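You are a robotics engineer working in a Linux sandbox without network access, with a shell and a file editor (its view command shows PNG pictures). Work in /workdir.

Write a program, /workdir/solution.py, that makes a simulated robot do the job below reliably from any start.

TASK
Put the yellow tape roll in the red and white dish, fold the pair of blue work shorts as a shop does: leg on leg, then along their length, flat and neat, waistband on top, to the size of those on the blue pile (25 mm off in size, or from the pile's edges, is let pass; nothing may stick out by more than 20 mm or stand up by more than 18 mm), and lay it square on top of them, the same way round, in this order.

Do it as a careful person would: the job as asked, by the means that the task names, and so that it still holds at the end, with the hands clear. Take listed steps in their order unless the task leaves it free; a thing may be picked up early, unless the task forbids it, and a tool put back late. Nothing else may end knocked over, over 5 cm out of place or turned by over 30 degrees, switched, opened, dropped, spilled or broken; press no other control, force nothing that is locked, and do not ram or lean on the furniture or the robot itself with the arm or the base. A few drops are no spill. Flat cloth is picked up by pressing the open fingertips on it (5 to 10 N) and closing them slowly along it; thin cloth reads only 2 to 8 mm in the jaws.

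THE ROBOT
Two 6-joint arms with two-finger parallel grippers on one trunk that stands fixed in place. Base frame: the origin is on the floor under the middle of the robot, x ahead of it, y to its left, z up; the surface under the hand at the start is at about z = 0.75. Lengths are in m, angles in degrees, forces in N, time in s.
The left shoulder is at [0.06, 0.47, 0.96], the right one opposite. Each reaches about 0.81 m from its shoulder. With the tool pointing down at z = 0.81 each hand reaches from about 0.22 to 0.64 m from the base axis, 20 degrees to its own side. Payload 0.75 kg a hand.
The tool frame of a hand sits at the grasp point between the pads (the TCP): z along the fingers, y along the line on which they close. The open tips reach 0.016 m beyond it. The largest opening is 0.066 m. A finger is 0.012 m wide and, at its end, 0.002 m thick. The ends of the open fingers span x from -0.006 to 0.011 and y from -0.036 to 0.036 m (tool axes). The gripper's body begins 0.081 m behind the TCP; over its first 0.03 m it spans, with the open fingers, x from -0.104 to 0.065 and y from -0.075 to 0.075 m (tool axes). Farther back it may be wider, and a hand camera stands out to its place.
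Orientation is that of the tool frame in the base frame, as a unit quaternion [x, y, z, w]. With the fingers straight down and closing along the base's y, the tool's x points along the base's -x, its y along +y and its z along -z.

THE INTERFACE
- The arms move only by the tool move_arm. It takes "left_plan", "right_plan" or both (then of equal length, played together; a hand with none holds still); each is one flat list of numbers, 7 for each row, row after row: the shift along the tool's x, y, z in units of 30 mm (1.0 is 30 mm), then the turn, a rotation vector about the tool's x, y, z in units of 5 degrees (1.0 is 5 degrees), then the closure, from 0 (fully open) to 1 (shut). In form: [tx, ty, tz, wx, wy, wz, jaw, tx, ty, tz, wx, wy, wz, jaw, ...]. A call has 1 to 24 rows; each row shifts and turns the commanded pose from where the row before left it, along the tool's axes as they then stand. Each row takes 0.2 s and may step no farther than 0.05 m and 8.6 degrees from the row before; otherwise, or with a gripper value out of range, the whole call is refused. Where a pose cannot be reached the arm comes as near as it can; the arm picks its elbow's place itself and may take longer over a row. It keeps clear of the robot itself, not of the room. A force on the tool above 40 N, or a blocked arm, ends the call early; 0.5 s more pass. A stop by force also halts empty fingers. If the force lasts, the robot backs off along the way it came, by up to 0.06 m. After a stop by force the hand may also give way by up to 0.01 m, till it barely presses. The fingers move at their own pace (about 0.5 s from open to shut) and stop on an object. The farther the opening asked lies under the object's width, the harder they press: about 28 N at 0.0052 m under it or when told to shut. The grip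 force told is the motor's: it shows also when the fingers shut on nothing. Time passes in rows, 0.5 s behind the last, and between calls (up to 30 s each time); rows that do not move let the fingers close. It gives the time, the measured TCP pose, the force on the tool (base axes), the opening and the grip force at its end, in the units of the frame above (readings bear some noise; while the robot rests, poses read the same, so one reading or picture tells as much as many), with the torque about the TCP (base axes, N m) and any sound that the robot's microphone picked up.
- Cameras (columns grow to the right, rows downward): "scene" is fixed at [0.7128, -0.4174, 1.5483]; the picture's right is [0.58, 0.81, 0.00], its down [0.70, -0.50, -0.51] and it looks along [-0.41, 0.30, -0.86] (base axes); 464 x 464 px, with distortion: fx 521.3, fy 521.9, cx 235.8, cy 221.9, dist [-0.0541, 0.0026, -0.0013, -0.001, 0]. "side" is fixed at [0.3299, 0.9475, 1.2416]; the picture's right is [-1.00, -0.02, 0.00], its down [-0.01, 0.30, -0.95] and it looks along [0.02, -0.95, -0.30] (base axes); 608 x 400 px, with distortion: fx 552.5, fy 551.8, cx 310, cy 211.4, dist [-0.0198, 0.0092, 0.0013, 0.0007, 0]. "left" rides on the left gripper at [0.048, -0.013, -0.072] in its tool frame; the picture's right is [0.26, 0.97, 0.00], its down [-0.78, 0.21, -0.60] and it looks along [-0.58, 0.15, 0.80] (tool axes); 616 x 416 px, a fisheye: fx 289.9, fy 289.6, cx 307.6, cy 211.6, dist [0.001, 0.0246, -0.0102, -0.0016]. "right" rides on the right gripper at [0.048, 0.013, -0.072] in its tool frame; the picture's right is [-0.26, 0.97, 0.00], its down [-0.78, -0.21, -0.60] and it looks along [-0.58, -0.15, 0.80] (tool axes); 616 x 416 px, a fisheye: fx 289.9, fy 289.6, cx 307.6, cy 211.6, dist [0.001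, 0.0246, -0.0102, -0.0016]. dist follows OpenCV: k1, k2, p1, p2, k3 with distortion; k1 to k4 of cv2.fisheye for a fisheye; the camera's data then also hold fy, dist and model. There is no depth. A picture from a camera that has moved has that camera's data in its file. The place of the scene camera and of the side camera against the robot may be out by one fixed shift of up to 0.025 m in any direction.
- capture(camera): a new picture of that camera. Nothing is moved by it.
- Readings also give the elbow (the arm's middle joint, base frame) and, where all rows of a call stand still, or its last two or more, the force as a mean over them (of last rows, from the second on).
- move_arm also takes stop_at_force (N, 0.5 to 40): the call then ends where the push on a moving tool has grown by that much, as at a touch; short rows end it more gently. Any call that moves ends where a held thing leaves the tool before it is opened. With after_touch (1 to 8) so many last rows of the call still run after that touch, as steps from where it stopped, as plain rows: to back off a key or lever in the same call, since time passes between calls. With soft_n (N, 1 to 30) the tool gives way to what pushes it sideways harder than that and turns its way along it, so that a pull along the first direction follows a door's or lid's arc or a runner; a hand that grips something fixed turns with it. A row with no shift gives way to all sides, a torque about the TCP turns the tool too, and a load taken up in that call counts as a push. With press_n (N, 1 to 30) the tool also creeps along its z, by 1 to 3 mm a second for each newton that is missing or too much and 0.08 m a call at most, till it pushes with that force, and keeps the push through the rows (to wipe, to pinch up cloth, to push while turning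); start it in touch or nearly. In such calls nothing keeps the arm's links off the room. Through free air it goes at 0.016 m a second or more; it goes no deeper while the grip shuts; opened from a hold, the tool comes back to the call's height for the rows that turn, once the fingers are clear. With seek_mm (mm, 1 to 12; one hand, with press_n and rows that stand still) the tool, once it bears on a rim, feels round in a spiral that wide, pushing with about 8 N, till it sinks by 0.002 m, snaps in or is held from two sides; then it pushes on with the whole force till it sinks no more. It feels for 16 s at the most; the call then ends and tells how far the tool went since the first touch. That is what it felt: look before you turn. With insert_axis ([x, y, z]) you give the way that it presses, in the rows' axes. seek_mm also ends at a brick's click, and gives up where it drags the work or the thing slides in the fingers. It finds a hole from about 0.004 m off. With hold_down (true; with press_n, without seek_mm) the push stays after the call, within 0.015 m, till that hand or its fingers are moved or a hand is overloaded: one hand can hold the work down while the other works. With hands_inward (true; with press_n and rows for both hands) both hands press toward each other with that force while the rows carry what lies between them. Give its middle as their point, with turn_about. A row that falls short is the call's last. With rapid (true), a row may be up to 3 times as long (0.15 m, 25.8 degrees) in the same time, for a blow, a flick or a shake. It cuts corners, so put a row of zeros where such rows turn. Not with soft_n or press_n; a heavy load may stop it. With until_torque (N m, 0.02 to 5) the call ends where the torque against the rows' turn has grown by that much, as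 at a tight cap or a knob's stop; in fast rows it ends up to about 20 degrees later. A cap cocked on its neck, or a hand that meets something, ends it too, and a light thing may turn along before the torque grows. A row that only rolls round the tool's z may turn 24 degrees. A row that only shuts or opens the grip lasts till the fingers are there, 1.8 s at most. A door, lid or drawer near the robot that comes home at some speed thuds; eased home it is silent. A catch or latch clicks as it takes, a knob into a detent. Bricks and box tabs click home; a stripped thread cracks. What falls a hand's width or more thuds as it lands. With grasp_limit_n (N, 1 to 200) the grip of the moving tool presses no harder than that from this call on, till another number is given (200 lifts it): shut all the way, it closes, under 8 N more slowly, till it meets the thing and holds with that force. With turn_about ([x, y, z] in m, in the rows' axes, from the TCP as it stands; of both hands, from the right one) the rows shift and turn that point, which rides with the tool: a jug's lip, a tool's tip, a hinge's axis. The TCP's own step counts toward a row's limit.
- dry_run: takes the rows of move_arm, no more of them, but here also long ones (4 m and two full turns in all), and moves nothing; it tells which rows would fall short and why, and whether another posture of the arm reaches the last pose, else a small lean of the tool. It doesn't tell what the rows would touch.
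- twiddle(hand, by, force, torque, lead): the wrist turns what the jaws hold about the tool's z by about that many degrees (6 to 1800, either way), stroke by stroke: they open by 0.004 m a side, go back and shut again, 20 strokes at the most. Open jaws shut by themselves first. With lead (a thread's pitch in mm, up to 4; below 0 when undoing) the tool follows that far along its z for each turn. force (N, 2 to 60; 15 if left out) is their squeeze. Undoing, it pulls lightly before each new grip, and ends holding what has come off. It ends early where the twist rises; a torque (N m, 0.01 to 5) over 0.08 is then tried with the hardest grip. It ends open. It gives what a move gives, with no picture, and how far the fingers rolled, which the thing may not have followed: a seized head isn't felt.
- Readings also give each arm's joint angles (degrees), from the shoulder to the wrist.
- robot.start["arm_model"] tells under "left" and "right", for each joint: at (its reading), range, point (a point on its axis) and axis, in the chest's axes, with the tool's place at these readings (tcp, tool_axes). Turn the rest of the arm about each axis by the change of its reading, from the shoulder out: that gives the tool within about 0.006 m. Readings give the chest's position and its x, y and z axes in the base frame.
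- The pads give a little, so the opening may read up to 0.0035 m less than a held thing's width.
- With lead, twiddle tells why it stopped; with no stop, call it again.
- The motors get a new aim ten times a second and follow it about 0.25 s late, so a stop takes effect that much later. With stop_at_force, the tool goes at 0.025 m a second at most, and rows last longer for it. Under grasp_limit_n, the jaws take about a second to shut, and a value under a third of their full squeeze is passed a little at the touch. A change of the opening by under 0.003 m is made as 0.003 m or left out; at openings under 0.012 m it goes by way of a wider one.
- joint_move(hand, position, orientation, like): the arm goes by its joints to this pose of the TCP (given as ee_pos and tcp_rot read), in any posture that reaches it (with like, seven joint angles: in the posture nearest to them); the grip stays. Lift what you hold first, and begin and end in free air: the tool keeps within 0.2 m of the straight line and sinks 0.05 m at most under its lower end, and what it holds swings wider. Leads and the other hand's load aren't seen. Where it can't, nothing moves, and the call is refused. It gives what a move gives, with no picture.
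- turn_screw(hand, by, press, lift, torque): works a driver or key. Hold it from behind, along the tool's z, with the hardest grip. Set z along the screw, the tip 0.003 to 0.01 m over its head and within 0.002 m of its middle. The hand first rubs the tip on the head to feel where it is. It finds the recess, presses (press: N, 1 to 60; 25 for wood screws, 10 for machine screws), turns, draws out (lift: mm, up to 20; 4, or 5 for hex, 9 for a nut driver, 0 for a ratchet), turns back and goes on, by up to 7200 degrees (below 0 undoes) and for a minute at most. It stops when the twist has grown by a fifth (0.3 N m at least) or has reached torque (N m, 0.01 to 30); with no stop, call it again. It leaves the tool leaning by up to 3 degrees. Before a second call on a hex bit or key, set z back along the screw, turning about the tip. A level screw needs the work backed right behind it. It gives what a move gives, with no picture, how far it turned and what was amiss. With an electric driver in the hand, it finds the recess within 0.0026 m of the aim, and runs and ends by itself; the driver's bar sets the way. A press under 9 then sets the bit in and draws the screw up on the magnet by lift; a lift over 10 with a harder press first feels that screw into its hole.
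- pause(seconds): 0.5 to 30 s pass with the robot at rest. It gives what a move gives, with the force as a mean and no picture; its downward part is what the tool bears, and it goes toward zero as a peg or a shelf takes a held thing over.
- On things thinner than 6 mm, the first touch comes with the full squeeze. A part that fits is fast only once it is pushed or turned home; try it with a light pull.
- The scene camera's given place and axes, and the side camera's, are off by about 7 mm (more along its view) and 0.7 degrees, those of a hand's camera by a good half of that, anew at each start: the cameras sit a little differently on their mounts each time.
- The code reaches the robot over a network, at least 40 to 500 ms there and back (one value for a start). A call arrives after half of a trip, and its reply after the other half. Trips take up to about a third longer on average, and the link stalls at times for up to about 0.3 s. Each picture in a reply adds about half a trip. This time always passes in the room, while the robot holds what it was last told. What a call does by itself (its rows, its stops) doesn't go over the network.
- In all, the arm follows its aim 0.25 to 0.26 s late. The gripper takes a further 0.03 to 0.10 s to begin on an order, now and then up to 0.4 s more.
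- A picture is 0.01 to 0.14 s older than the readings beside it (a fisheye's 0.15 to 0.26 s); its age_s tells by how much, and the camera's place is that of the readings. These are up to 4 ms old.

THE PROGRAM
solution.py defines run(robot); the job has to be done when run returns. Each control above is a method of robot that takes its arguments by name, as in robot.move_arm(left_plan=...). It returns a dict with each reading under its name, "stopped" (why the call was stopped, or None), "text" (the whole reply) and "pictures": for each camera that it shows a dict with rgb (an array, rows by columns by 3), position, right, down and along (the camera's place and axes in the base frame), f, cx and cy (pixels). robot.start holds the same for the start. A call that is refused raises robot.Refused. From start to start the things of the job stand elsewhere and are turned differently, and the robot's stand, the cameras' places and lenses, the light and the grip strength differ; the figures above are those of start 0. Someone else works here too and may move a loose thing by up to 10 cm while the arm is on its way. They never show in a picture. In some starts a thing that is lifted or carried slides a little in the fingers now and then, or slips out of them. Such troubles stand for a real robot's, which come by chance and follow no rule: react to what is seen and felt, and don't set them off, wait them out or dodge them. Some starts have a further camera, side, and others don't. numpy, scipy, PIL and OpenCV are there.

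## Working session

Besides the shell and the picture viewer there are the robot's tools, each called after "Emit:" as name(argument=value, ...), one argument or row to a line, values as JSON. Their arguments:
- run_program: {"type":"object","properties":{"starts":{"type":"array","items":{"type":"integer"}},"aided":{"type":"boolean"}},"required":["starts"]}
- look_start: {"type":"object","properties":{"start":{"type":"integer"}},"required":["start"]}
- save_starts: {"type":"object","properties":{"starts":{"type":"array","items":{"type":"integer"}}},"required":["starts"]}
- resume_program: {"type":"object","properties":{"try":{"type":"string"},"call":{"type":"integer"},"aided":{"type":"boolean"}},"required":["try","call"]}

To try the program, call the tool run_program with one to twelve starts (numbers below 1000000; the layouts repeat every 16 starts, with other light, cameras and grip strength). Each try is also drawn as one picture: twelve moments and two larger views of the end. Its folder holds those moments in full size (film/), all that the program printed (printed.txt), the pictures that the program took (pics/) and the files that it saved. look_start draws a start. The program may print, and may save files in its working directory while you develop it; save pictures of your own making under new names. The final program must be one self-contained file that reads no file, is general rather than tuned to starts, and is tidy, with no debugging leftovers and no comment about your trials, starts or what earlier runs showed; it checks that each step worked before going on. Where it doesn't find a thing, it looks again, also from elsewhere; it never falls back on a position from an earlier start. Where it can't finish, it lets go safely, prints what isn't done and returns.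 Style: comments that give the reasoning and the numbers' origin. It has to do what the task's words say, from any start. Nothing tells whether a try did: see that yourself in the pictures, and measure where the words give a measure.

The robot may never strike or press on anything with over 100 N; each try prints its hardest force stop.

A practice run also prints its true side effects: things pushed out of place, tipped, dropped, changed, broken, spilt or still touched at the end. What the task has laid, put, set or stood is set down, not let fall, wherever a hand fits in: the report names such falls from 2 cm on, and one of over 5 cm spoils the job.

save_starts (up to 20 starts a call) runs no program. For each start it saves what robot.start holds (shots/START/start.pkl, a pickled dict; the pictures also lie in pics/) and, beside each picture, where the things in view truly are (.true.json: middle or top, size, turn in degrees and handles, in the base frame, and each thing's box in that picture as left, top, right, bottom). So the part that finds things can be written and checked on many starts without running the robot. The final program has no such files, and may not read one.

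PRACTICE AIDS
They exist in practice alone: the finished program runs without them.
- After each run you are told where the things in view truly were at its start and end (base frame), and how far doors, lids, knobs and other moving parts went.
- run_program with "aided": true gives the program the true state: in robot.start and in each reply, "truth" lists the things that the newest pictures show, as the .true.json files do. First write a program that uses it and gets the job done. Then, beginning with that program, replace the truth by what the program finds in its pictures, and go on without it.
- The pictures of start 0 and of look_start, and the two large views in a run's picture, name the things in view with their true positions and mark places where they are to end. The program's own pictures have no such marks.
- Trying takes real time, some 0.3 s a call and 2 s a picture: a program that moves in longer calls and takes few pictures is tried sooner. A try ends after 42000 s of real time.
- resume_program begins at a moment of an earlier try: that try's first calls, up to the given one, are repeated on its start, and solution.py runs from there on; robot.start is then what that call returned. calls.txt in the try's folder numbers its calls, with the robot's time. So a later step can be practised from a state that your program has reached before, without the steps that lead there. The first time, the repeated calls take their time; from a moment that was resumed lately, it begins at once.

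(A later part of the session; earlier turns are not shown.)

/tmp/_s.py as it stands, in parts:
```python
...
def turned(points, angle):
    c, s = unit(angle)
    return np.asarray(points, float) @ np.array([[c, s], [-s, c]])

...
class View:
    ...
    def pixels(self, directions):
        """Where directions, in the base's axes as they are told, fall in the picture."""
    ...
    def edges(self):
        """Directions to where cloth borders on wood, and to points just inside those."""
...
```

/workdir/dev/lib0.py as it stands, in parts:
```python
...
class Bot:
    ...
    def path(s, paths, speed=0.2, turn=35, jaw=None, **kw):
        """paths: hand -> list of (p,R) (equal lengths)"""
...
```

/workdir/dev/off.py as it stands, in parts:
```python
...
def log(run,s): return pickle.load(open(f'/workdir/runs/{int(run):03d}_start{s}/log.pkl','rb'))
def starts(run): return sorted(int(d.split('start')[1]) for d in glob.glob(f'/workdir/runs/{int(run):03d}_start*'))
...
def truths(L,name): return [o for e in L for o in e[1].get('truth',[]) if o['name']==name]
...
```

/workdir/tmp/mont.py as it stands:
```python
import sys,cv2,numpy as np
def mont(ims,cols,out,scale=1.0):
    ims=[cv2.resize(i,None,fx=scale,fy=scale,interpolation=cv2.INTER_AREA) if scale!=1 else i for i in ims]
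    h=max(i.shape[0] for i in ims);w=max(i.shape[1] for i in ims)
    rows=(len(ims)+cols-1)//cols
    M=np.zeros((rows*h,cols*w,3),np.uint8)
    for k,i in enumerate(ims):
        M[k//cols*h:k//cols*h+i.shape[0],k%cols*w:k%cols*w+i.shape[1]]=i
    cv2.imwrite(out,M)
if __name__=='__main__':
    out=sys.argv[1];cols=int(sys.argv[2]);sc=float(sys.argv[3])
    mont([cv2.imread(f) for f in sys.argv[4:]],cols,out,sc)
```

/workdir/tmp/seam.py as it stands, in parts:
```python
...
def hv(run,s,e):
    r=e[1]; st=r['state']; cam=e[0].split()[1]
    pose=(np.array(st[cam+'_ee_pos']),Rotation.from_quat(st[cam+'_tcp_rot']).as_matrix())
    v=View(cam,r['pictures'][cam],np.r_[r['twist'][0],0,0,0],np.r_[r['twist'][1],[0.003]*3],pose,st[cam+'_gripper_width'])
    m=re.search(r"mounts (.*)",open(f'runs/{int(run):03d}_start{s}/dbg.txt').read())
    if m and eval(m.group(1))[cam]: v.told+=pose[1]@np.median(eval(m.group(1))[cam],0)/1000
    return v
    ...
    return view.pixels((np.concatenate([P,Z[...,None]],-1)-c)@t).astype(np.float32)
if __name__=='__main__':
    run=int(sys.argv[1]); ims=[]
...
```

Emit:
run_program(
  starts=[55,56,58,59,60,61,62,63,64,65,66,73],
  aided=true,
)

```text
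start 55: the program ran to its end; ended at 219 s after 142 calls; force stops 0; side effects: none; picture: runs/021_start55/film.png
truly, at the start (base frame, m): yellow tape roll middle [0.46, -0.39, 0.759], turned -86.0 degrees; pocket dish top [0.28, -0.411, 0.758], turned -102.0 degrees; pair of blue work shorts middle [0.461, 0.02, 0.753], its own corners (two of the hem, then the upper outer ends) [[0.223, 0.337, 0.756], [0.223, -0.297, 0.756], [0.703, -0.178, 0.757], [0.702, 0.214, 0.761]], the middle of its top edge [0.703, 0.02, 0.752], 100% lying open; red and white dish middle [0.28, -0.411, 0.767], turned -102.0 degrees
truly, at the end (base frame, m): yellow tape roll middle [0.277, -0.416, 0.767], turned -78.0 degrees; pocket dish top [0.28, -0.411, 0.758], turned -102.0 degrees; pair of blue work shorts middle [0.32, 0.579, 0.79], its own corners (two of the hem, then the upper outer ends) [[0.377, 0.39, 0.787], [0.413, 0.41, 0.785], [0.478, 0.547, 0.785], [0.467, 0.54, 0.796]], the middle of its top edge [0.456, 0.726, 0.798], 32% lying open; folded pair of blue work shorts middle [0.341, 0.556, 0.774], turned -87.0 degrees; folded pair of blue work shorts middle [0.347, 0.541, 0.758], turned -91.0 degrees
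The tape roll is in the dish and the shorts lie folded on the pile.

start 56: the program ran to its end; ended at 230 s after 143 calls; force stops 0; side effects: none; picture: runs/021_start56/film.png
truly, at the start (base frame, m): yellow tape roll middle [0.447, -0.381, 0.759], turned -121.0 degrees; pocket dish top [0.267, -0.413, 0.758], turned -102.0 degrees; pair of blue work shorts middle [0.461, 0.02, 0.753], its own corners (two of the hem, then the upper outer ends) [[0.223, 0.337, 0.756], [0.223, -0.297, 0.756], [0.703, -0.178, 0.757], [0.702, 0.214, 0.761]], the middle of its top edge [0.703, 0.02, 0.752], 100% lying open; red and white dish middle [0.267, -0.413, 0.767], turned -102.0 degrees
truly, at the end (base frame, m): yellow tape roll middle [0.266, -0.416, 0.767], turned -117.0 degrees; pair of blue work shorts middle [0.411, 0.533, 0.79], its own corners (two of the hem, then the upper outer ends) [[0.452, 0.353, 0.773], [0.492, 0.37, 0.781], [0.576, 0.476, 0.784], [0.554, 0.466, 0.793]], the middle of its top edge [0.568, 0.658, 0.793], 33% lying open; folded pair of blue work shorts middle [0.421, 0.521, 0.774], turned -91.0 degrees; folded pair of blue work shorts middle [0.416, 0.515, 0.758], turned -94.0 degrees
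The tape roll is in the dish and the shorts lie folded on the pile.

start 58: the program ran to its end; ended at 186 s after 143 calls; force stops 0; side effects: none; picture: runs/021_start58/film.png
truly, at the start (base frame, m): yellow tape roll middle [0.472, -0.365, 0.759], turned -118.0 degrees; pocket dish top [0.277, -0.418, 0.758], turned -84.0 degrees; pair of blue work shorts middle [0.461, 0.02, 0.753], its own corners (two of the hem, then the upper outer ends) [[0.223, 0.337, 0.756], [0.223, -0.297, 0.756], [0.703, -0.178, 0.757], [0.702, 0.215, 0.761]], the middle of its top edge [0.703, 0.02, 0.752], 100% lying open; red and white dish middle [0.277, -0.418, 0.767], turned -84.0 degrees
truly, at the end (base frame, m): yellow tape roll middle [0.276, -0.424, 0.767], turned -112.0 degrees; pocket dish top [0.277, -0.418, 0.758], turned -84.0 degrees; pair of blue work shorts middle [0.45, 0.544, 0.79], its own corners (two of the hem, then the upper outer ends) [[0.51, 0.365, 0.785], [0.54, 0.378, 0.775], [0.604, 0.48, 0.786], [0.59, 0.489, 0.8]], the middle of its top edge [0.599, 0.678, 0.786], 32% lying open; folded pair of blue work shorts middle [0.462, 0.521, 0.774], turned -90.0 degrees; folded pair of blue work shorts middle [0.457, 0.514, 0.758], turned -92.0 degrees
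The tape roll is in the dish and the shorts lie folded on the pile.

start 59: the program ran to its end; ended at 241 s after 142 calls; force stops 0; side effects: none; picture: runs/021_start59/film.png
truly, at the start (base frame, m): yellow tape roll middle [0.499, -0.321, 0.759], turned -73.0 degrees; pocket dish top [0.301, -0.389, 0.758], turned -126.0 degrees; pair of blue work shorts middle [0.461, 0.02, 0.753], its own corners (two of the hem, then the upper outer ends) [[0.223, 0.337, 0.756], [0.223, -0.297, 0.756], [0.703, -0.178, 0.757], [0.702, 0.215, 0.761]], the middle of its top edge [0.703, 0.02, 0.752], 100% lying open; red and white dish middle [0.301, -0.389, 0.767], turned -126.0 degrees
truly, at the end (base frame, m): yellow tape roll middle [0.301, -0.389, 0.767], turned -69.0 degrees; pocket dish top [0.301, -0.389, 0.758], turned -126.0 degrees; pair of blue work shorts middle [0.432, 0.556, 0.791], its own corners (two of the hem, then the upper outer ends) [[0.476, 0.38, 0.783], [0.526, 0.398, 0.782], [0.578, 0.478, 0.787], [0.57, 0.488, 0.799]], the middle of its top edge [0.59, 0.674, 0.788], 32% lying open; folded pair of blue work shorts middle [0.454, 0.536, 0.774], turned -94.0 degrees; folded pair of blue work shorts middle [0.448, 0.53, 0.758], turned -96.0 degrees; red and white dish middle [0.301, -0.389, 0.767], turned -126.0 degrees
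The tape roll is in the dish and the shorts lie folded on the pile.

start 60: the program ran to its end; ended at 193 s after 146 calls; force stops 0; side effects: none; picture: runs/021_start60/film.png
truly, at the start (base frame, m): yellow tape roll middle [0.495, -0.333, 0.759], turned -98.0 degrees; pocket dish top [0.279, -0.415, 0.758], turned -112.0 degrees; pair of blue work shorts middle [0.461, 0.02, 0.753], its own corners (two of the hem, then the upper outer ends) [[0.223, 0.337, 0.756], [0.223, -0.297, 0.756], [0.703, -0.178, 0.757], [0.702, 0.215, 0.761]], the middle of its top edge [0.703, 0.02, 0.752], 100% lying open; red and white dish middle [0.279, -0.415, 0.767], turned -112.0 degrees
truly, at the end (base frame, m): yellow tape roll middle [0.272, -0.419, 0.767], turned -92.0 degrees; pocket dish top [0.279, -0.415, 0.758], turned -112.0 degrees; pair of blue work shorts middle [0.334, 0.558, 0.79], its own corners (two of the hem, then the upper outer ends) [[0.387, 0.372, 0.776], [0.425, 0.4, 0.789], [0.495, 0.524, 0.784], [0.489, 0.504, 0.792]], the middle of its top edge [0.48, 0.699, 0.798], 33% lying open; folded pair of blue work shorts middle [0.347, 0.533, 0.774], turned -85.0 degrees; folded pair of blue work shorts middle [0.37, 0.51, 0.758], turned -93.0 degrees
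The tape roll is in the dish and the shorts lie folded on the pile.

start 61: the program ran to its end; ended at 197 s after 143 calls; force stops 0; side effects: none; picture: runs/021_start61/film.png
truly, at the start (base frame, m): yellow tape roll middle [0.482, -0.406, 0.759], turned -99.0 degrees; pocket dish top [0.315, -0.411, 0.758], turned -88.0 degrees; pair of blue work shorts middle [0.461, 0.02, 0.753], its own corners (two of the hem, then the upper outer ends) [[0.223, 0.337, 0.756], [0.223, -0.297, 0.756], [0.703, -0.178, 0.757], [0.702, 0.215, 0.761]], the middle of its top edge [0.703, 0.02, 0.752], 100% lying open; red and white dish middle [0.315, -0.411, 0.767], turned -88.0 degrees
truly, at the end (base frame, m): yellow tape roll middle [0.313, -0.41, 0.767], turned -94.0 degrees; pocket dish top [0.315, -0.411, 0.758], turned -88.0 degrees; pair of blue work shorts middle [0.363, 0.548, 0.79], its own corners (two of the hem, then the upper outer ends) [[0.435, 0.375, 0.783], [0.468, 0.4, 0.788], [0.517, 0.499, 0.786], [0.507, 0.478, 0.795]], the middle of its top edge [0.512, 0.674, 0.797], 32% lying open; folded pair of blue work shorts middle [0.384, 0.528, 0.774], turned -88.0 degrees; folded pair of blue work shorts middle [0.38, 0.521, 0.758], turned -91.0 degrees; red and white dish middle [0.315, -0.411, 0.767], turned -88.0 degrees
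The tape roll is in the dish and the shorts lie folded on the pile.

start 62: the program ran to its end; ended at 236 s after 165 calls; force stops 0; side effects: none; picture: runs/021_start62/film.png
truly, at the start (base frame, m): yellow tape roll middle [0.553, -0.302, 0.759], turned -74.0 degrees; pocket dish top [0.286, -0.391, 0.758], turned -97.0 degrees; pair of blue work shorts middle [0.461, 0.02, 0.753], its own corners (two of the hem, then the upper outer ends) [[0.223, 0.337, 0.756], [0.223, -0.297, 0.756], [0.703, -0.178, 0.757], [0.702, 0.214, 0.761]], the middle of its top edge [0.703, 0.02, 0.752], 100% lying open; red and white dish middle [0.286, -0.391, 0.767], turned -97.0 degrees
truly, at the end (base frame, m): yellow tape roll middle [0.286, -0.395, 0.767], turned -66.0 degrees; pocket dish top [0.286, -0.391, 0.758], turned -97.0 degrees; pair of blue work shorts middle [0.464, 0.577, 0.789], its own corners (two of the hem, then the upper outer ends) [[0.548, 0.374, 0.783], [0.593, 0.423, 0.789], [0.608, 0.579, 0.785], [0.606, 0.546, 0.791]], the middle of its top edge [0.566, 0.731, 0.77], 33% lying open; folded pair of blue work shorts middle [0.49, 0.53, 0.774], turned -84.0 degrees; folded pair of blue work shorts middle [0.485, 0.524, 0.758], turned -87.0 degrees; red and white dish middle [0.286, -0.391, 0.767], turned -97.0 degrees
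Not done: laying them square on the pile. Reason: cloth shows beyond the edges of the pile.

start 63: the program ran to its end; ended at 187 s after 144 calls; force stops 0; side effects: none; picture: runs/021_start63/film.png
truly, at the start (base frame, m): yellow tape roll middle [0.499, -0.348, 0.759], turned -62.0 degrees; pocket dish top [0.313, -0.381, 0.758], turned -99.0 degrees; pair of blue work shorts middle [0.461, 0.02, 0.753], its own corners (two of the hem, then the upper outer ends) [[0.223, 0.337, 0.756], [0.223, -0.297, 0.756], [0.703, -0.178, 0.757], [0.702, 0.214, 0.761]], the middle of its top edge [0.703, 0.02, 0.752], 100% lying open; red and white dish middle [0.313, -0.381, 0.767], turned -99.0 degrees
truly, at the end (base frame, m): yellow tape roll middle [0.307, -0.382, 0.767], turned -57.0 degrees; pocket dish top [0.313, -0.381, 0.758], turned -99.0 degrees; pair of blue work shorts middle [0.412, 0.541, 0.79], its own corners (two of the hem, then the upper outer ends) [[0.479, 0.359, 0.785], [0.509, 0.397, 0.79], [0.573, 0.509, 0.784], [0.57, 0.482, 0.789]], the middle of its top edge [0.557, 0.675, 0.805], 33% lying open; folded pair of blue work shorts middle [0.428, 0.527, 0.774], turned -82.0 degrees; folded pair of blue work shorts middle [0.437, 0.513, 0.758], turned -88.0 degrees; red and white dish middle [0.313, -0.381, 0.767], turned -99.0 degrees
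The tape roll is in the dish and the shorts lie folded on the pile.

start 64: the program ran to its end; ended at 186 s after 143 calls; force stops 0; side effects: none; picture: runs/021_start64/film.png
truly, at the start (base frame, m): yellow tape roll middle [0.468, -0.373, 0.759], turned -129.0 degrees; pocket dish top [0.302, -0.403, 0.758], turned -93.0 degrees; pair of blue work shorts middle [0.461, 0.02, 0.753], its own corners (two of the hem, then the upper outer ends) [[0.223, 0.337, 0.756], [0.223, -0.297, 0.756], [0.703, -0.178, 0.757], [0.702, 0.215, 0.761]], the middle of its top edge [0.703, 0.02, 0.752], 100% lying open; red and white dish middle [0.302, -0.403, 0.767], turned -93.0 degrees
truly, at the end (base frame, m): yellow tape roll middle [0.3, -0.403, 0.767], turned -128.0 degrees; pocket dish top [0.302, -0.403, 0.758], turned -93.0 degrees; pair of blue work shorts middle [0.319, 0.569, 0.79], its own corners (two of the hem, then the upper outer ends) [[0.377, 0.381, 0.773], [0.417, 0.402, 0.79], [0.481, 0.547, 0.785], [0.472, 0.538, 0.794]], the middle of its top edge [0.448, 0.73, 0.793], 33% lying open; folded pair of blue work shorts middle [0.34, 0.541, 0.774], turned -85.0 degrees; folded pair of blue work shorts middle [0.352, 0.525, 0.758], turned -91.0 degrees; red and white dish middle [0.302, -0.403, 0.767], turned -93.0 degrees
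The tape roll is in the dish and the shorts lie folded on the pile.

start 65: the program ran to its end; ended at 202 s after 143 calls; force stops 0; side effects: none; picture: runs/021_start65/film.png
truly, at the start (base frame, m): yellow tape roll middle [0.492, -0.317, 0.759], turned -62.0 degrees; pocket dish top [0.304, -0.387, 0.758], turned -103.0 degrees; pair of blue work shorts middle [0.461, 0.02, 0.753], its own corners (two of the hem, then the upper outer ends) [[0.223, 0.337, 0.756], [0.223, -0.297, 0.756], [0.703, -0.178, 0.757], [0.702, 0.215, 0.761]], the middle of its top edge [0.703, 0.02, 0.752], 100% lying open; red and white dish middle [0.304, -0.387, 0.767], turned -103.0 degrees
truly, at the end (base frame, m): yellow tape roll middle [0.302, -0.388, 0.767], turned -62.0 degrees; pocket dish top [0.304, -0.387, 0.758], turned -103.0 degrees; pair of blue work shorts middle [0.374, 0.54, 0.788], its own corners (two of the hem, then the upper outer ends) [[0.438, 0.368, 0.766], [0.471, 0.397, 0.77], [0.526, 0.479, 0.766], [0.516, 0.47, 0.78]], the middle of its top edge [0.528, 0.662, 0.783], 31% lying open; folded pair of blue work shorts middle [0.332, 0.546, 0.773], turned -79.0 degrees; folded pair of blue work shorts middle [0.382, 0.512, 0.758], turned -93.0 degrees; red and white dish middle [0.304, -0.387, 0.767], turned -103.0 degrees
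Not done: laying them square on the pile. Reason: cloth shows beyond the edges of the pile.

start 66: the program ran to its end; ended at 185 s after 143 calls; force stops 0; side effects: none; picture: runs/021_start66/film.png
truly, at the start (base frame, m): yellow tape roll middle [0.426, -0.334, 0.759], turned -81.0 degrees; pocket dish top [0.293, -0.393, 0.758], turned -81.0 degrees; pair of blue work shorts middle [0.461, 0.02, 0.753], its own corners (two of the hem, then the upper outer ends) [[0.223, 0.337, 0.756], [0.223, -0.297, 0.756], [0.703, -0.178, 0.757], [0.702, 0.214, 0.761]], the middle of its top edge [0.703, 0.02, 0.752], 100% lying open; red and white dish middle [0.293, -0.393, 0.767], turned -81.0 degrees
truly, at the end (base frame, m): yellow tape roll middle [0.289, -0.397, 0.767], turned -77.0 degrees; pocket dish top [0.293, -0.393, 0.758], turned -81.0 degrees; pair of blue work shorts middle [0.356, 0.551, 0.79], its own corners (two of the hem, then the upper outer ends) [[0.434, 0.391, 0.783], [0.459, 0.384, 0.781], [0.524, 0.511, 0.785], [0.499, 0.515, 0.799]], the middle of its top edge [0.492, 0.703, 0.793], 33% lying open; folded pair of blue work shorts middle [0.369, 0.515, 0.774], turned -85.0 degrees; folded pair of blue work shorts middle [0.367, 0.506, 0.758], turned -88.0 degrees; red and white dish middle [0.293, -0.393, 0.767], turned -81.0 degrees
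The tape roll is in the dish and the shorts lie folded on the pile.

start 73: the program ran to its end; ended at 216 s after 139 calls; force stops 0; side effects: none; picture: runs/021_start73/film.png
truly, at the start (base frame, m): yellow tape roll middle [0.459, -0.309, 0.759], turned -74.0 degrees; pocket dish top [0.3, -0.409, 0.758], turned -96.0 degrees; pair of blue work shorts middle [0.461, 0.02, 0.753], its own corners (two of the hem, then the upper outer ends) [[0.223, 0.337, 0.756], [0.223, -0.297, 0.756], [0.703, -0.178, 0.757], [0.702, 0.215, 0.761]], the middle of its top edge [0.703, 0.02, 0.752], 100% lying open; red and white dish middle [0.3, -0.409, 0.767], turned -96.0 degrees
truly, at the end (base frame, m): yellow tape roll middle [0.3, -0.409, 0.767], turned -72.0 degrees; pocket dish top [0.3, -0.409, 0.758], turned -96.0 degrees; pair of blue work shorts middle [0.34, 0.564, 0.79], its own corners (two of the hem, then the upper outer ends) [[0.397, 0.393, 0.783], [0.425, 0.393, 0.789], [0.503, 0.507, 0.787], [0.485, 0.507, 0.797]], the middle of its top edge [0.489, 0.701, 0.791], 32% lying open; folded pair of blue work shorts middle [0.362, 0.539, 0.774], turned -89.0 degrees; folded pair of blue work shorts middle [0.356, 0.532, 0.758], turned -92.0 degrees; red and white dish middle [0.3, -0.409, 0.767], turned -96.0 degrees
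The tape roll is in the dish and the shorts lie folded on the pile.
```

```bash
cd /workdir; python tmp/fin.py 21; python tmp/tow3.py 21; python tmp/reg.py 21 | sed 's/, /,/g' | cut -c1-140; grep -h "fit SEAM\|== find_grip" runs/021_start*/dbg.txt | cut -c1-80 | paste - - | sed 's/.*->//'
```

```text
== 55  pile moved [-12, 9] 2.0 fit err [-6, 0] 1.0 
   ext [[203, -308, 3], [262, 8, 8], [4, -7, 19], [5, -291, 3]] hemL,R [166, -326, 5] [203, -308, 3] waistR,L [275, -175, 3] [264, -181, 14] neck [263, 5, 16]
    releas 21/35, find_s 20/27, placed 18/41, pat 18/29, pat 19/29, pat 14/29
== 56  pile moved [0, 0] 0.0 fit err [11, -2] -1.1 
   ext [[285, -16, 3], [8, -14, 6], [-2, -281, 18], [213, -308, -1]] hemL,R [173, -326, -9] [213, -308, -1] waistR,L [295, -201, 2] [273, -211, 11] neck [284, -19, 11]
    releas 25/33, find_s 21/26, placed 17/41, pat 17/41, pat 17/40, pat 17/26, pat 12/26, pat 11/24
== 58  pile moved [-1, 1] 0.0 fit err [2, 0] 0.2 
   ext [[217, -302, -7], [276, -1, 4], [11, 3, 13], [19, -282, -2]] hemL,R [187, -314, 3] [217, -302, -7] waistR,L [281, -200, 4] [267, -190, 18] neck [276, -1, 4]
    releas 21/43, find_s 20/43, placed 17/31, pat 18/29, pat 18/28, pat 18/25
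== 59  pile moved [0, 0] 0.0 fit err [1, 1] -0.2 
   ext [[265, -11, 6], [-1, -5, 18], [-13, -273, 8], [220, -291, 0]] hemL,R [172, -313, 1] [220, -291, 0] waistR,L [267, -208, 5] [258, -198, 17] neck [265, -11, 6]
    releas 17/43, find_s 16/43, placed 17/33, pat 18/27, pat 19/26, pat 19/27, pat 19/24, pat 17/24, pat 17/23
== 60  pile moved [-29, 18] 5.0 fit err [4, 0] -0.3 
   ext [[205, -298, 7], [287, 3, 11], [11, -2, 9], [7, -289, -1]] hemL,R [165, -322, -6] [205, -298, 7] waistR,L [286, -180, 2] [278, -200, 10] neck [286, -5, 16]
    releas 19/30, find_s 18/24, placed 11/36, pat 12/27, pat 13/27, pat 13/26, pat 12/26, pat 10/26, pat 10/21
== 61  pile moved [-1, 1] 0.0 fit err [0, 0] 0.4 
   ext [[218, -289, 6], [270, -9, 9], [-1, -12, 8], [-7, -274, 18]] hemL,R [185, -313, 1] [218, -289, 6] waistR,L [271, -192, 4] [260, -213, 13] neck [272, -17, 15]
    releas 25/42, find_s 24/42, placed 15/37, pat 15/31, pat 16/31, pat 15/30, pat 16/26, pat 13/26
== 62  pile moved [0, 0] 0.0 fit err [0, 34] 0.1 
   ext [[230, -276, 7], [234, 37, -22], [5, 22, 3], [21, -280, -1]] hemL,R [180, -320, 1] [230, -276, 7] waistR,L [261, -122, 3] [256, -155, 9] neck [236, 33, -12]
    releas 20/37, find_s 16/26, placed 12/35, pat 12/25, pat 13/25, pat 13/24, pat 13/23, pat 9/23
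== 63  pile moved [-14, 8] 3.0 fit err [0, 3] -0.1 
   ext [[166, -332, 3], [289, -21, 18], [17, -4, 9], [6, -297, 4]] hemL,R [166, -332, 3] [201, -299, 8] waistR,L [280, -197, 2] [273, -223, 7] neck [287, -30, 23]
    releas 22/37, find_s 9/25, placed 8/33, pat 8/26, pat 9/26, pat 7/26, pat 7/23
== 64  pile moved [-18, 10] 3.0 fit err [0, 1] 0.0 
   ext [[204, -304, 8], [263, 20, 11], [6, -1, 27], [1, -283, 2]] hemL,R [162, -321, -9] [204, -304, 8] waistR,L [280, -165, 3] [270, -173, 12] neck [263, 20, 11]
    releas 18/37, find_s 18/25, placed 13/42, pat 14/30, pat 14/29, pat 14/27, pat 12/27
== 65  pile moved [-57, 30] 11.0 fit err [8, -5] -0.4 
   ext [[247, -331, -12], [351, -79, -7], [83, -22, 14], [33, -287, 15]] hemL,R [209, -353, -16] [247, -331, -12] waistR,L [317, -261, -16] [305, -268, -2] neck [354, -82, 1]
    releas 22/39, find_s 17/36, placed -2/34, pat -2/32, pat -2/29
== 66  pile moved [-3, 2] 1.0 fit err [13, -3] 0.6 
   ext [[217, -297, -1], [278, 18, 11], [6, 3, 9], [22, -270, 9]] hemL,R [193, -288, 1] [217, -297, -1] waistR,L [293, -176, 3] [269, -170, 17] neck [278, 18, 11]
    releas 20/52, find_s 17/49, placed 17/36, pat 17/35, pat 16/33, pat 17/32
== 73  pile moved [0, 0] 0.0 fit err [-1, -5] 0.0 
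   ext [[199, -306, 7], [269, 1, 9], [5, 2, 16], [-12, -266, 16]] hemL,R [171, -305, 1] [199, -306, 7] waistR,L [279, -193, 5] [261, -193, 15] neck [269, 1, 9]
    releas 24/46, find_s 23/46, placed 21/38, pat 21/25, pat 22/25, pat 21/26, pat 22/26, pat 15/25, pat 15/24
55 pile 0.353 0.547  1 angle 5.1 (4.9) centre [-14, 16] [-12, 16] tcp [12, -40] res [[10,-2],[-4,-4],[-3,-2],[-2,9],[-1,0]] moved [0, 0, 0, 0, 16, 15, 15]
56 pile 0.421 0.521 -1 angle -0.2 (0.6) centre [8, -3] [12, -5] tcp [33, -38] res [[-4,-8],[-13,6],[0,-10],[9,-1],[8,12]] moved 
58 pile 0.463 0.520  0 angle 1.1 (1.0) centre [8, 7] [9, 6] tcp [21, -38] res [[1,4],[4,1],[-6,-3],[-7,-10],[7,9]] moved 
59 pile 0.454 0.536 -4 angle 0.4 (0.9) centre [-4, 4] [-2, 3] tcp [22, -40] res [[0,-4],[-14,9],[-6,-10],[-7,-16],[26,21]] moved 
60 pile 0.376 0.515  0 angle 5.8 (5.8) centre [-22, 27] [-20, 28] tcp [-6, -20] res [[2,-3],[-6,-8],[5,-8],[0,8],[-2,11]] moved [0, 0, 0, 0, 34, 34, 34]
61 pile 0.385 0.527  2 angle 1.1 (1.6) centre [-2, 6] [1, 5] tcp [20, -41] res [[-1,-10],[-12,9],[0,-18],[-6,-2],[19,21]] moved 
62 pile 0.490 0.530  6 angle 8.6 (8.6) centre [-1, 37] [0, 37] tcp [15, -18] res [[26,9],[-4,-11],[-16,-13],[-16,21],[10,-6]] moved 
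63 pile 0.442 0.519  5 angle 1.9 (1.5) centre [-6, 7] [-5, 7] tcp [3, -32] res [[4,1],[-1,-12],[2,-18],[-4,6],[-1,23]] moved [0, 0, 0, 0, 16, 16, 16]
64 pile 0.358 0.531  2 angle 6.2 (7.2) centre [-20, 27] [-14, 24] tcp [3, -24] res [[12,-5],[-10,-5],[-2,4],[2,10],[-2,-5]] moved [0, 0, 0, 0, 21, 21, 21]
65 pile 0.389 0.516  0 angle 1.2 (1.3) centre [4, 9] [5, 8] tcp [28, -43] res [[-4,-7],[-8,5],[1,-18],[-6,-10],[17,29]] moved [0, 0, 0, 0, 64, 64, 64]
66 pile 0.372 0.513  4 angle 3.9 (3.8) centre [8, 20] [9, 20] tcp [22, -36] res [[-2,-3],[1,5],[-1,1],[2,-3],[0,0]] moved [0, 0, 0, 0, 4, 4, 4]
73 pile 0.362 0.539  1 angle -0.8 (-0.1) centre [-4, 10] [1, 7] tcp [22, -45] res [[2,-6],[-10,7],[-6,-1],[6,-4],[8,3]] moved 
21 55 n 1 w [8,8] gL [208,-40] gR [215,-250] true-fit neck [-9,14] hemR [0,6] | own grip [33,-46] a 4.9 cen [107,-126] | ts ('-47.7',[40,-52
21 56 n 1 w [7,9] gL [204,-38] gR [213,-249] true-fit neck [2,-5] hemR [6,1] | own grip [22,-31] a 0.6 cen [129,-147] | ts ('-50.7',[27,-44]
21 58 n 1 w [11,8] gL [204,-37] gR [207,-249] true-fit neck [-13,5] hemR [-7,4] | own grip [15,-41] a 1.0 cen [126,-134] | ts ('-46.5',[26,-
21 59 n 1 w [8,9] gL [205,-40] gR [220,-247] true-fit neck [-3,-4] hemR [-4,0] | own grip [26,-41] a 0.9 cen [116,-140] | ts ('-41.3',[47,-4
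21 60 n 1 w [7,8] gL [205,-37] gR [215,-248] true-fit neck [0,6] hemR [-2,15] | own grip [26,-34] a 5.8 cen [97,-115] | ts ('-51.1',[21,-48]
21 61 n 1 w [7,8] gL [205,-37] gR [215,-248] true-fit neck [-5,3] hemR [-3,8] | own grip [22,-42] a 1.6 cen [118,-137] | ts ('-42.4',[36,-57
21 62 n 2 w [3,6] gL [207,-38] gR [212,-249] true-fit neck [-2,5] hemR [-8,32] | own grip [33,-36] a 8.6 cen [118,-109] | ts ('-35.4',[62,-4
21 63 n 1 w [11,7] gL [207,-38] gR [215,-250] true-fit neck [12,-5] hemR [5,23] | own grip [11,-35] a 1.5 cen [111,-134] | ts ('-56.9',[6,-4
21 64 n 1 w [9,7] gL [206,-42] gR [218,-249] true-fit neck [-4,7] hemR [3,3] | own grip [33,-33] a 7.2 cen [101,-119] | ts ('-46.7',[35,-52]
21 65 n 1 w [6,8] gL [206,-47] gR [220,-249] true-fit neck [2,-1] hemR [2,14] | own grip [25,-49] a 1.3 cen [124,-134] | ts ('-50.5',[23,-51
21 66 n 1 w [8,9] gL [207,-38] gR [215,-249] true-fit neck [1,6] hemR [6,3] | own grip [20,-47] a 3.8 cen [126,-119] | ts ('-50.3',[18,-57])
21 73 n 1 w [8,8] gL [206,-38] gR [215,-248] true-fit neck [-3,4] hemR [2,0] | own grip [20,-52] a -0.1 cen [117,-133] | ts ('-52.3',[23,-50
 [0.455 0.305] -44.1 seen 0.12 left w=[-5	== find_grip [ 0.021 -0.039]
 [0.45  0.301] -49.0 seen 0.02 left w=[ 3	== find_grip [ 0.021 -0.04 ]
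 [0.457 0.307] -48.4 seen 0.00 left w=[-2	== find_grip [ 0.021 -0.04 ]
 [0.453 0.304] -49.0 seen 0.16 left w=[0.	== find_grip [ 0.021 -0.04 ]
 [0.453 0.303] -44.3 seen 0.13 left w=[-1	== find_grip [ 0.021 -0.041]
 [0.453 0.304] -47.9 seen 0.15 left w=[-1	== find_grip [ 0.021 -0.041]
 [0.472 0.322] -45.0 seen 0.09 left w=[-1	== find_grip [ 0.021 -0.055]
 [0.462 0.311] -51.2 seen 0.14 left w=[1.	== find_grip [ 0.021 -0.048]
 [0.452 0.301] -41.9 seen 0.13 left w=[-2	== find_grip [ 0.021 -0.039]
 [0.461 0.311] -47.6 seen 0.08 left w=[ 2	== find_grip [ 0.021 -0.04 ]
 [0.46 0.31] -48.0 seen 0.00 left w=[ 1.6	== find_grip [ 0.021 -0.04 ]
 [0.451 0.302] -49.3 seen 0.03 left w=[-1	== find_grip [ 0.021 -0.04 ]
```

```bash
cd /workdir; N=400 python tmp/rect.py tmp/a.png 4 21 all "left check_pile" 0.795 0.40 0.53 0.26
```

```text
(no output)
```

View /workdir/tmp/a.png

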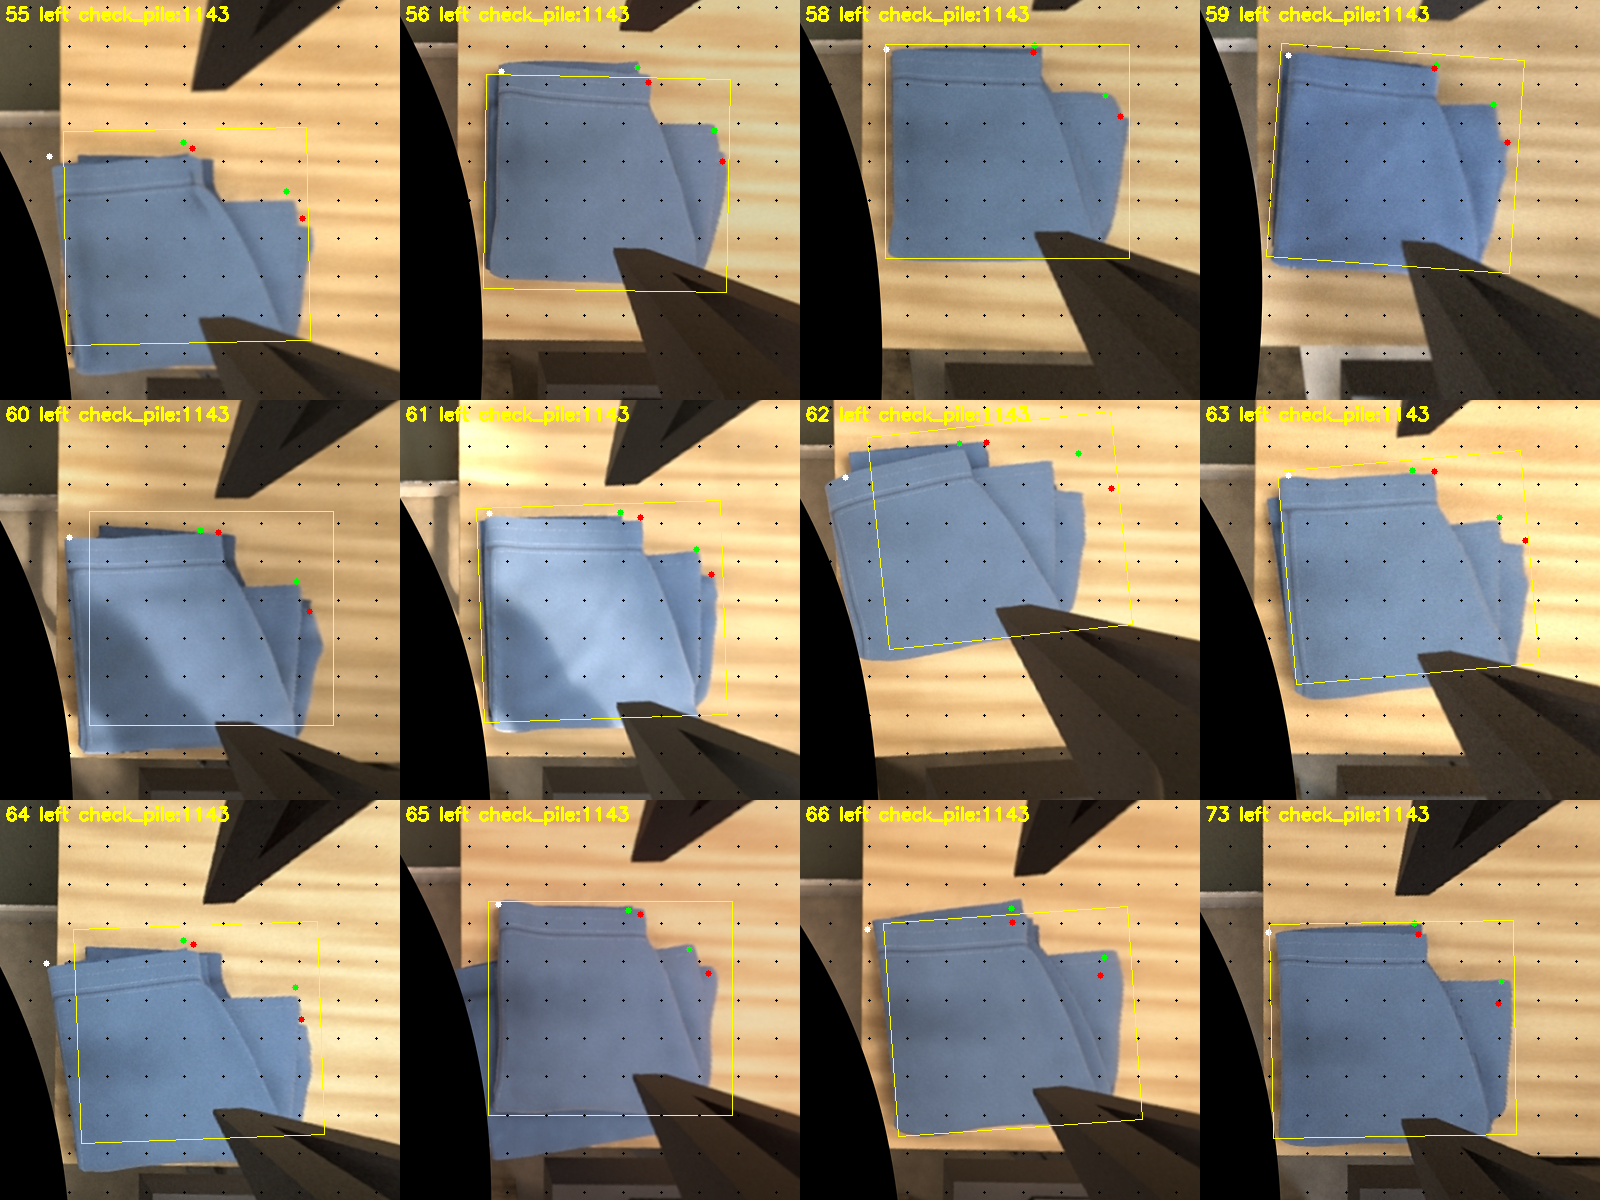

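```bash
cd /workdir; ls runs/021_start65/film; grep -n "find_grip\|draw_onto\|follow\|PILE" runs/021_start65/dbg.txt | cut -c1-260; grep -n "fit PILE " runs/021_start*/dbg.txt | cut -c1-150 | sed 's/runs.021_//;s/dbg.txt//'; python tmp/seam.py 21 follow_pile
```

```text
00_0s.png
01_16s.png
02_29s.png
03_48s.png
04_69s.png
05_83s.png
06_96s.png
07_113s.png
08_134s.png
09_152s.png
10_180s.png
11_202s.png
111:    fit PILE guess [0.25 0.66] 0.0 -> [0.259 0.67 ] -0.4 seen 0.82 left w=[ 2.7 -0.  -2.9] dp=[-0. -0.  3.]
146:100 t=144.1(3615) find_grip:1073 move L n=2 p=[0.435 0.278 0.801] d=[1 0 1] F=[ 9 -6 -4] w=0.0062 g=20  
147:101 cap left find_grip:1074 corners [[0.329, 0.039, 0.751], [0.369, -0.011, 0.753], [0.472, -0.01, 0.754], [0.459, -0.007, 0.77]] top 0.81 neck [0.615, 0.103, 0.771] ext [[0.616, 0.106, 0.763], [0.462, 0.306, 0.774], [0.236, 0.142, 0.755], [0.369, -0.011, 
149:== find_grip [ 0.021 -0.04 ]
150:102 t=148.0(3779) draw_onto_pile:1119 move L n=14 p=[0.555 0.433 0.851] d=[-4 -4 -4] F=[-13  -1  -1] w=0.0062 g=20  
151:103 t=151.6(3946) draw_onto_pile:1119 move L n=14 p=[0.307 0.614 0.833] d=[ 7 -2  0] F=[ 8  2 -3] w=0.0062 g=20  
152:104 cap left follow_pile:1103 corners [[0.443, 0.348, 0.751], [0.481, 0.376, 0.754], [0.541, 0.454, 0.754], [0.533, 0.445, 0.775]] top 0.843 neck [0.554, 0.635, 0.78] ext [[0.554, 0.635, 0.78], [0.3, 0.65, 0.817], [0.271, 0.384, 0.799], [0.481, 0.376, 0.75
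153:    fit PILE_CORNER guess [0.309 0.681] -1.4 -> [0.309 0.681] -1.4 seen 0.03 left w=[ 2.6 -0.3 -2.6] dp=[-0. -0. -0.]
154:== follow_pile [0.259 0.67 ] -0.37348223077342196
155:105 t=153.1(4019) draw_onto_pile:1123 move L n=2 p=[0.282 0.629 0.822] d=[ 3 -1  0] F=[ 7  2 -3] w=0.0062 g=20  
156:106 t=154.1(4066) draw_onto_pile:1124 settle L n=1 p=[0.28  0.631 0.822] d=[0 1 0] F=[ 7  3 -4] w=0.0062 g=20  
157:107 t=155.6(4128) draw_onto_pile:1125 grip L n=1 p=[0.278 0.631 0.823] d=[-1  1  1] F=[ 6  2 -4] w=0.0332 g=0  
158:108 t=156.7(4163) draw_onto_pile:1126 move L n=2 p=[0.273 0.631 0.885] d=[-6  1 -2] F=[-1  1 -6] w=0.0332 g=0  
159:== draw_onto_pile [0.259 0.67 ] -0.37348223077342196
start55/:116:    fit PILE guess [0.201 0.676] 6.0 -> [0.203 0.7  ] 2.0 seen 0.67 left w=[-4.8 -2.1 -0.3] dp=[-0. -0.  2.]
start56/:114:    fit PILE guess [0.3   0.702] -6.0 -> [0.299 0.682] -2.1 seen 0.87 left w=[ 2.7  1.1 -0.3] dp=[0. 0. 2.]
start58/:112:    fit PILE guess [0.33  0.702] -6.0 -> [0.325 0.678] 0.2 seen 0.96 left w=[-1.3 -3.8  3.9] dp=[0. 0. 2.]
start59/:111:    fit PILE guess [0.33  0.702] -6.0 -> [0.328 0.705] -4.2 seen 0.87 left w=[0.8 0.3 3.1] dp=[ 0. -0.  1.]
start60/:116:    fit PILE guess [0.231 0.646] 6.0 -> [0.242 0.674] -0.3 seen 0.77 left w=[-1.5 -0.3  2.1] dp=[-0. -0.  2.]
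start61/:112:    fit PILE guess [0.25 0.69] 0.0 -> [0.239 0.68 ] 2.4 seen 0.74 left w=[-0.9 -0.4 -0.6] dp=[0. 0. 1.]
start62/:117:    fit PILE guess [0.321 0.706] 6.0 -> [0.331 0.707] 6.1 seen 0.80 left w=[-1.5  2.3  2.3] dp=[-0. -0.  1.]
start63/:116:    fit PILE guess [0.291 0.676] 6.0 -> [0.29  0.668] 4.9 seen 0.88 left w=[0.2 1.9 0.1] dp=[0. 0. 2.]
start64/:113:    fit PILE guess [0.22 0.69] 0.0 -> [0.214 0.686] 2.0 seen 0.72 left w=[-2.8 -0.6 -1.7] dp=[0. 0. 1.]
start65/:111:    fit PILE guess [0.25 0.66] 0.0 -> [0.259 0.67 ] -0.4 seen 0.82 left w=[ 2.7 -0.  -2.9] dp=[-0. -0.  3.]
start66/:114:    fit PILE guess [0.231 0.646] 6.0 -> [0.234 0.658] 4.6 seen 0.79 left w=[ 2.3 -1.7  2.3] dp=[-0. -0.  2.]
start73/:110:    fit PILE guess [0.22 0.69] 0.0 -> [0.219 0.69 ] 1.0 seen 0.68 left w=[-0.1 -1.8  0.7] dp=[ 0. -0.  1.]
```

View /workdir/runs/021_start65/film.png

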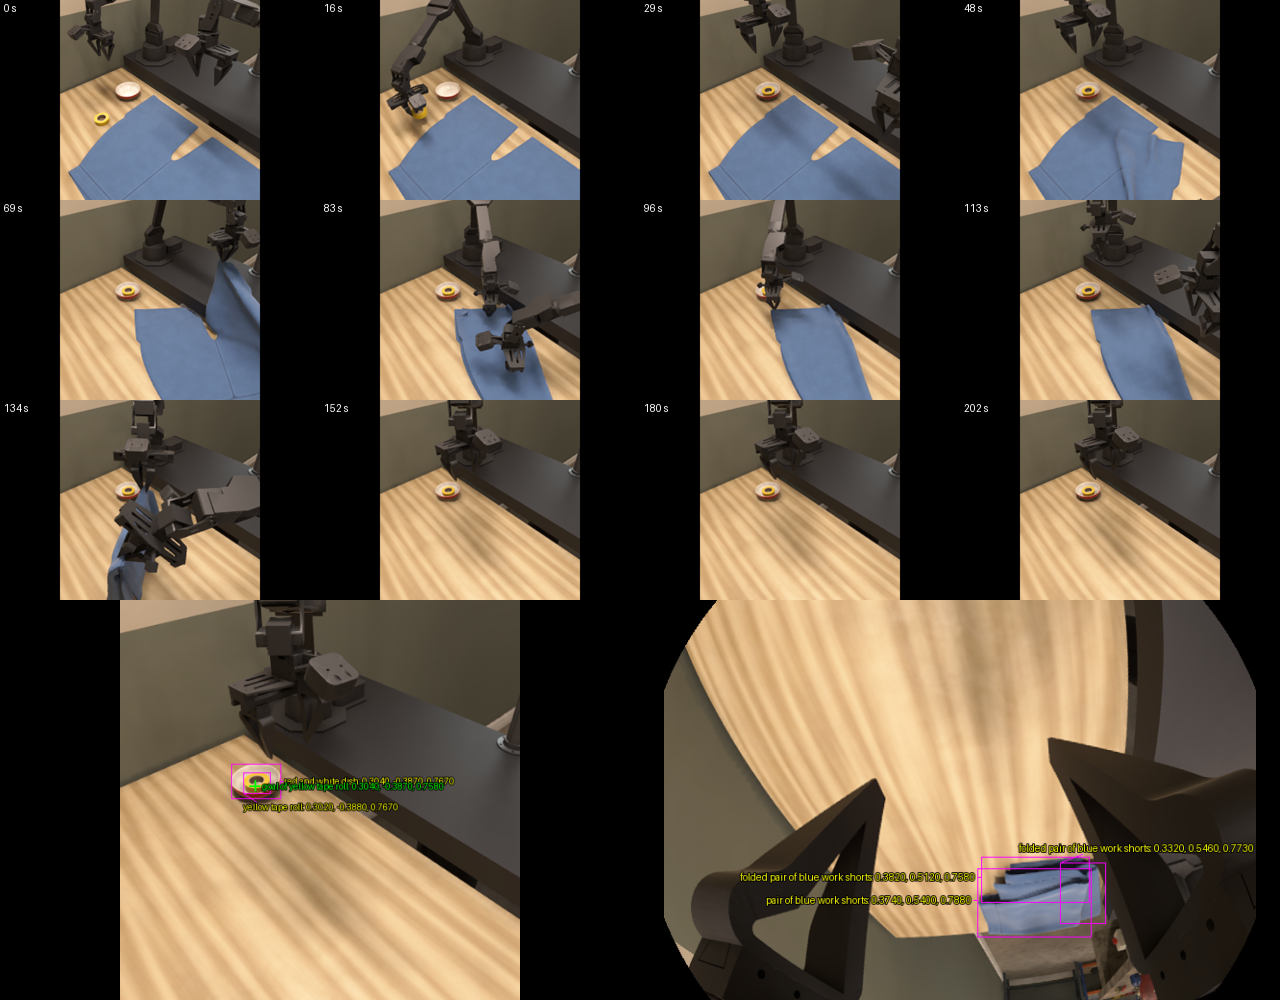

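```bash
cd /workdir; cat > tmp/drag.py <<'P'
import sys; sys.path.insert(0,'dev')
from off import *
for run in map(int,sys.argv[1:]):
  for s in starts(run):
    try: L=log(run,s)
    except Exception: continue
    P=[o for o in truths(L,'folded pair of blue work shorts') if o['centre'][2]>0.765]
    if not P: continue
    c0=np.array(P[0]['centre']); out=[]; last=None
    for e in L:
        for o in e[1].get('truth',[]):
            if o['name'].startswith('folded') and o['centre'][2]>0.765 and e[0].startswith('cap'):
                t=e[0].split()[2].split(':')[0]; d=int(round(1000*np.linalg.norm(np.array(o['centre'])-c0)))
                if t in('tow','follow_pile','placed','side'):
                    x='%s %d'%(t,d)
                    if t=='tow': x+='@%d'%(1000*np.linalg.norm(np.array(e[1]['state']['left_ee_pos'][:2])-(c0[:2]+turned([-0.118,0.12],P[0]['yaw']+90))))
                    if x!=last: out.append(x)
                    last=x
    d=1000*np.linalg.norm(np.array(P[-1]['centre'])-c0)
    if d>3: print(run,s,'pile %.3f %.3f %d'%(c0[0],c0[1],P[0]['yaw']+90),out,'end %d'%d)
P
python tmp/drag.py 14 15 16 17 18 19 21; python - <<'P'
import sys; sys.path.insert(0,'/workdir/dev')
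from off import *
print(truths(log(21,65),'folded pair of blue work shorts')[0])
P
```

```text
16 4 pile 0.386 0.521 1 ['placed 6'] end 5
17 24 pile 0.421 0.521 -1 ['tow 0@354', 'tow 0@218', 'tow 0@144', 'tow 12@93', 'tow 23@20', 'placed 23'] end 22
17 29 pile 0.385 0.527 2 ['tow 0@350', 'tow 0@210', 'tow 19@131', 'tow 19@85', 'tow 19@13', 'placed 19'] end 18
17 31 pile 0.442 0.519 5 ['tow 0@350', 'tow 1@210', 'tow 4@135', 'tow 6@85', 'tow 6@14', 'placed 6'] end 5
18 39 pile 0.353 0.547 1 ['placed 28', 'side 28'] end 27
18 42 pile 0.463 0.519 0 ['placed 6', 'side 5'] end 5
19 45 pile 0.385 0.527 2 ['follow_pile 4', 'placed 4'] end 3
19 48 pile 0.358 0.531 2 ['follow_pile 22', 'placed 22'] end 22
19 50 pile 0.372 0.513 4 ['follow_pile 22', 'placed 22'] end 22
21 55 pile 0.353 0.547 1 ['follow_pile 15', 'placed 16'] end 14
21 60 pile 0.376 0.515 0 ['follow_pile 34', 'placed 34'] end 34
21 63 pile 0.442 0.519 5 ['follow_pile 16', 'placed 16'] end 16
21 64 pile 0.358 0.531 2 ['follow_pile 21', 'placed 21'] end 20
21 65 pile 0.389 0.516 0 ['follow_pile 64', 'placed 64'] end 64
21 66 pile 0.372 0.513 4 ['follow_pile 4', 'placed 4'] end 3
{'name': 'folded pair of blue work shorts', 'centre': [0.389, 0.516, 0.774], 'size': [0.317, 0.278, 0.016], 'yaw': -90.0, 'tilt': 0, 'foot_top_z': [0.766, 0.782]}
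```

```bash
cd /workdir; grep -n "TOW_\|speed" tmp/src_016/f_pile.py | head -20; grep -n "TOW_H" dev/g4.py; grep -h variant runs/018_start{39,42}/dbg.txt; sed -n 99,103p runs/021_start65/calls.txt; python - <<'P'
import sys; sys.path.insert(0,'dev'); sys.path.insert(0,'tmp')
from off import *
from mont import mont
exec(open('tmp/seam.py').read().split("if __name__")[0])
ims=[]
for s in starts(21):
    L=log(21,s); e=[e for e in L if e[0].startswith('cap left find_grip')][-1]; v=hv(21,s,e)
    im=cv2.cvtColor(np.asarray(e[1]['pictures']['left']['rgb']),cv2.COLOR_RGB2BGR).copy()
    for p in v.pixels(v.edges()[0]): cv2.circle(im,(int(p[0]),int(p[1])),2,(0,0,255),-1)
    cv2.putText(im,str(s),(5,20),0,0.7,(0,255,255),2); ims.append(im[:330])
mont(ims,3,'tmp/a.png',0.85)
P
```

```text
5:TOW_POINT = np.array([0.028, FOLD_GRIPS['left']])   # the pinch holds the first 28 mm upright
6:TOW_AXIS = 134       # from the middle of the cloth's friction to that point
7:TOW_LENGTH = 0.234   # from that point to where a sideways pull turns the cloth about
8:TOW_HEIGHT = 0.83
20:    start = grip - TOW_LENGTH * unit(angle + TOW_AXIS)
23:        final = pile.angle + askew + TOW_AXIS
24:        end = pile.to_base(middle + turned(TOW_POINT - middle, askew)) - TOW_LENGTH * unit(final)
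26:            legs = [out * unit(angle + TOW_AXIS), None, home * unit(final)]
31:            places = rear + TOW_LENGTH * unit(axes).T
35:                best_cost, best = cost, (places, wrap(axes - TOW_AXIS))
45:    guess = Frame(arms.place('left')[:2] - turned(TOW_POINT, angle), angle)
51:    arms.move({'left': [tow_pose(arms.place('left'), LAID.angle, TOW_HEIGHT)], 'right': [WATCHING]},
65:        arms.move({'left': [tow_pose(*step, TOW_HEIGHT) for step in zip(places, angles)]}, speed=0.15)
70:    arms.move({'left': [down]}, speed=0.1)
variant 7 0.9
variant 10 0.875
99 142.8 s capture
100 144.1 s move_arm
101 144.4 s capture
102 148.0 s move_arm
103 151.6 s move_arm
```

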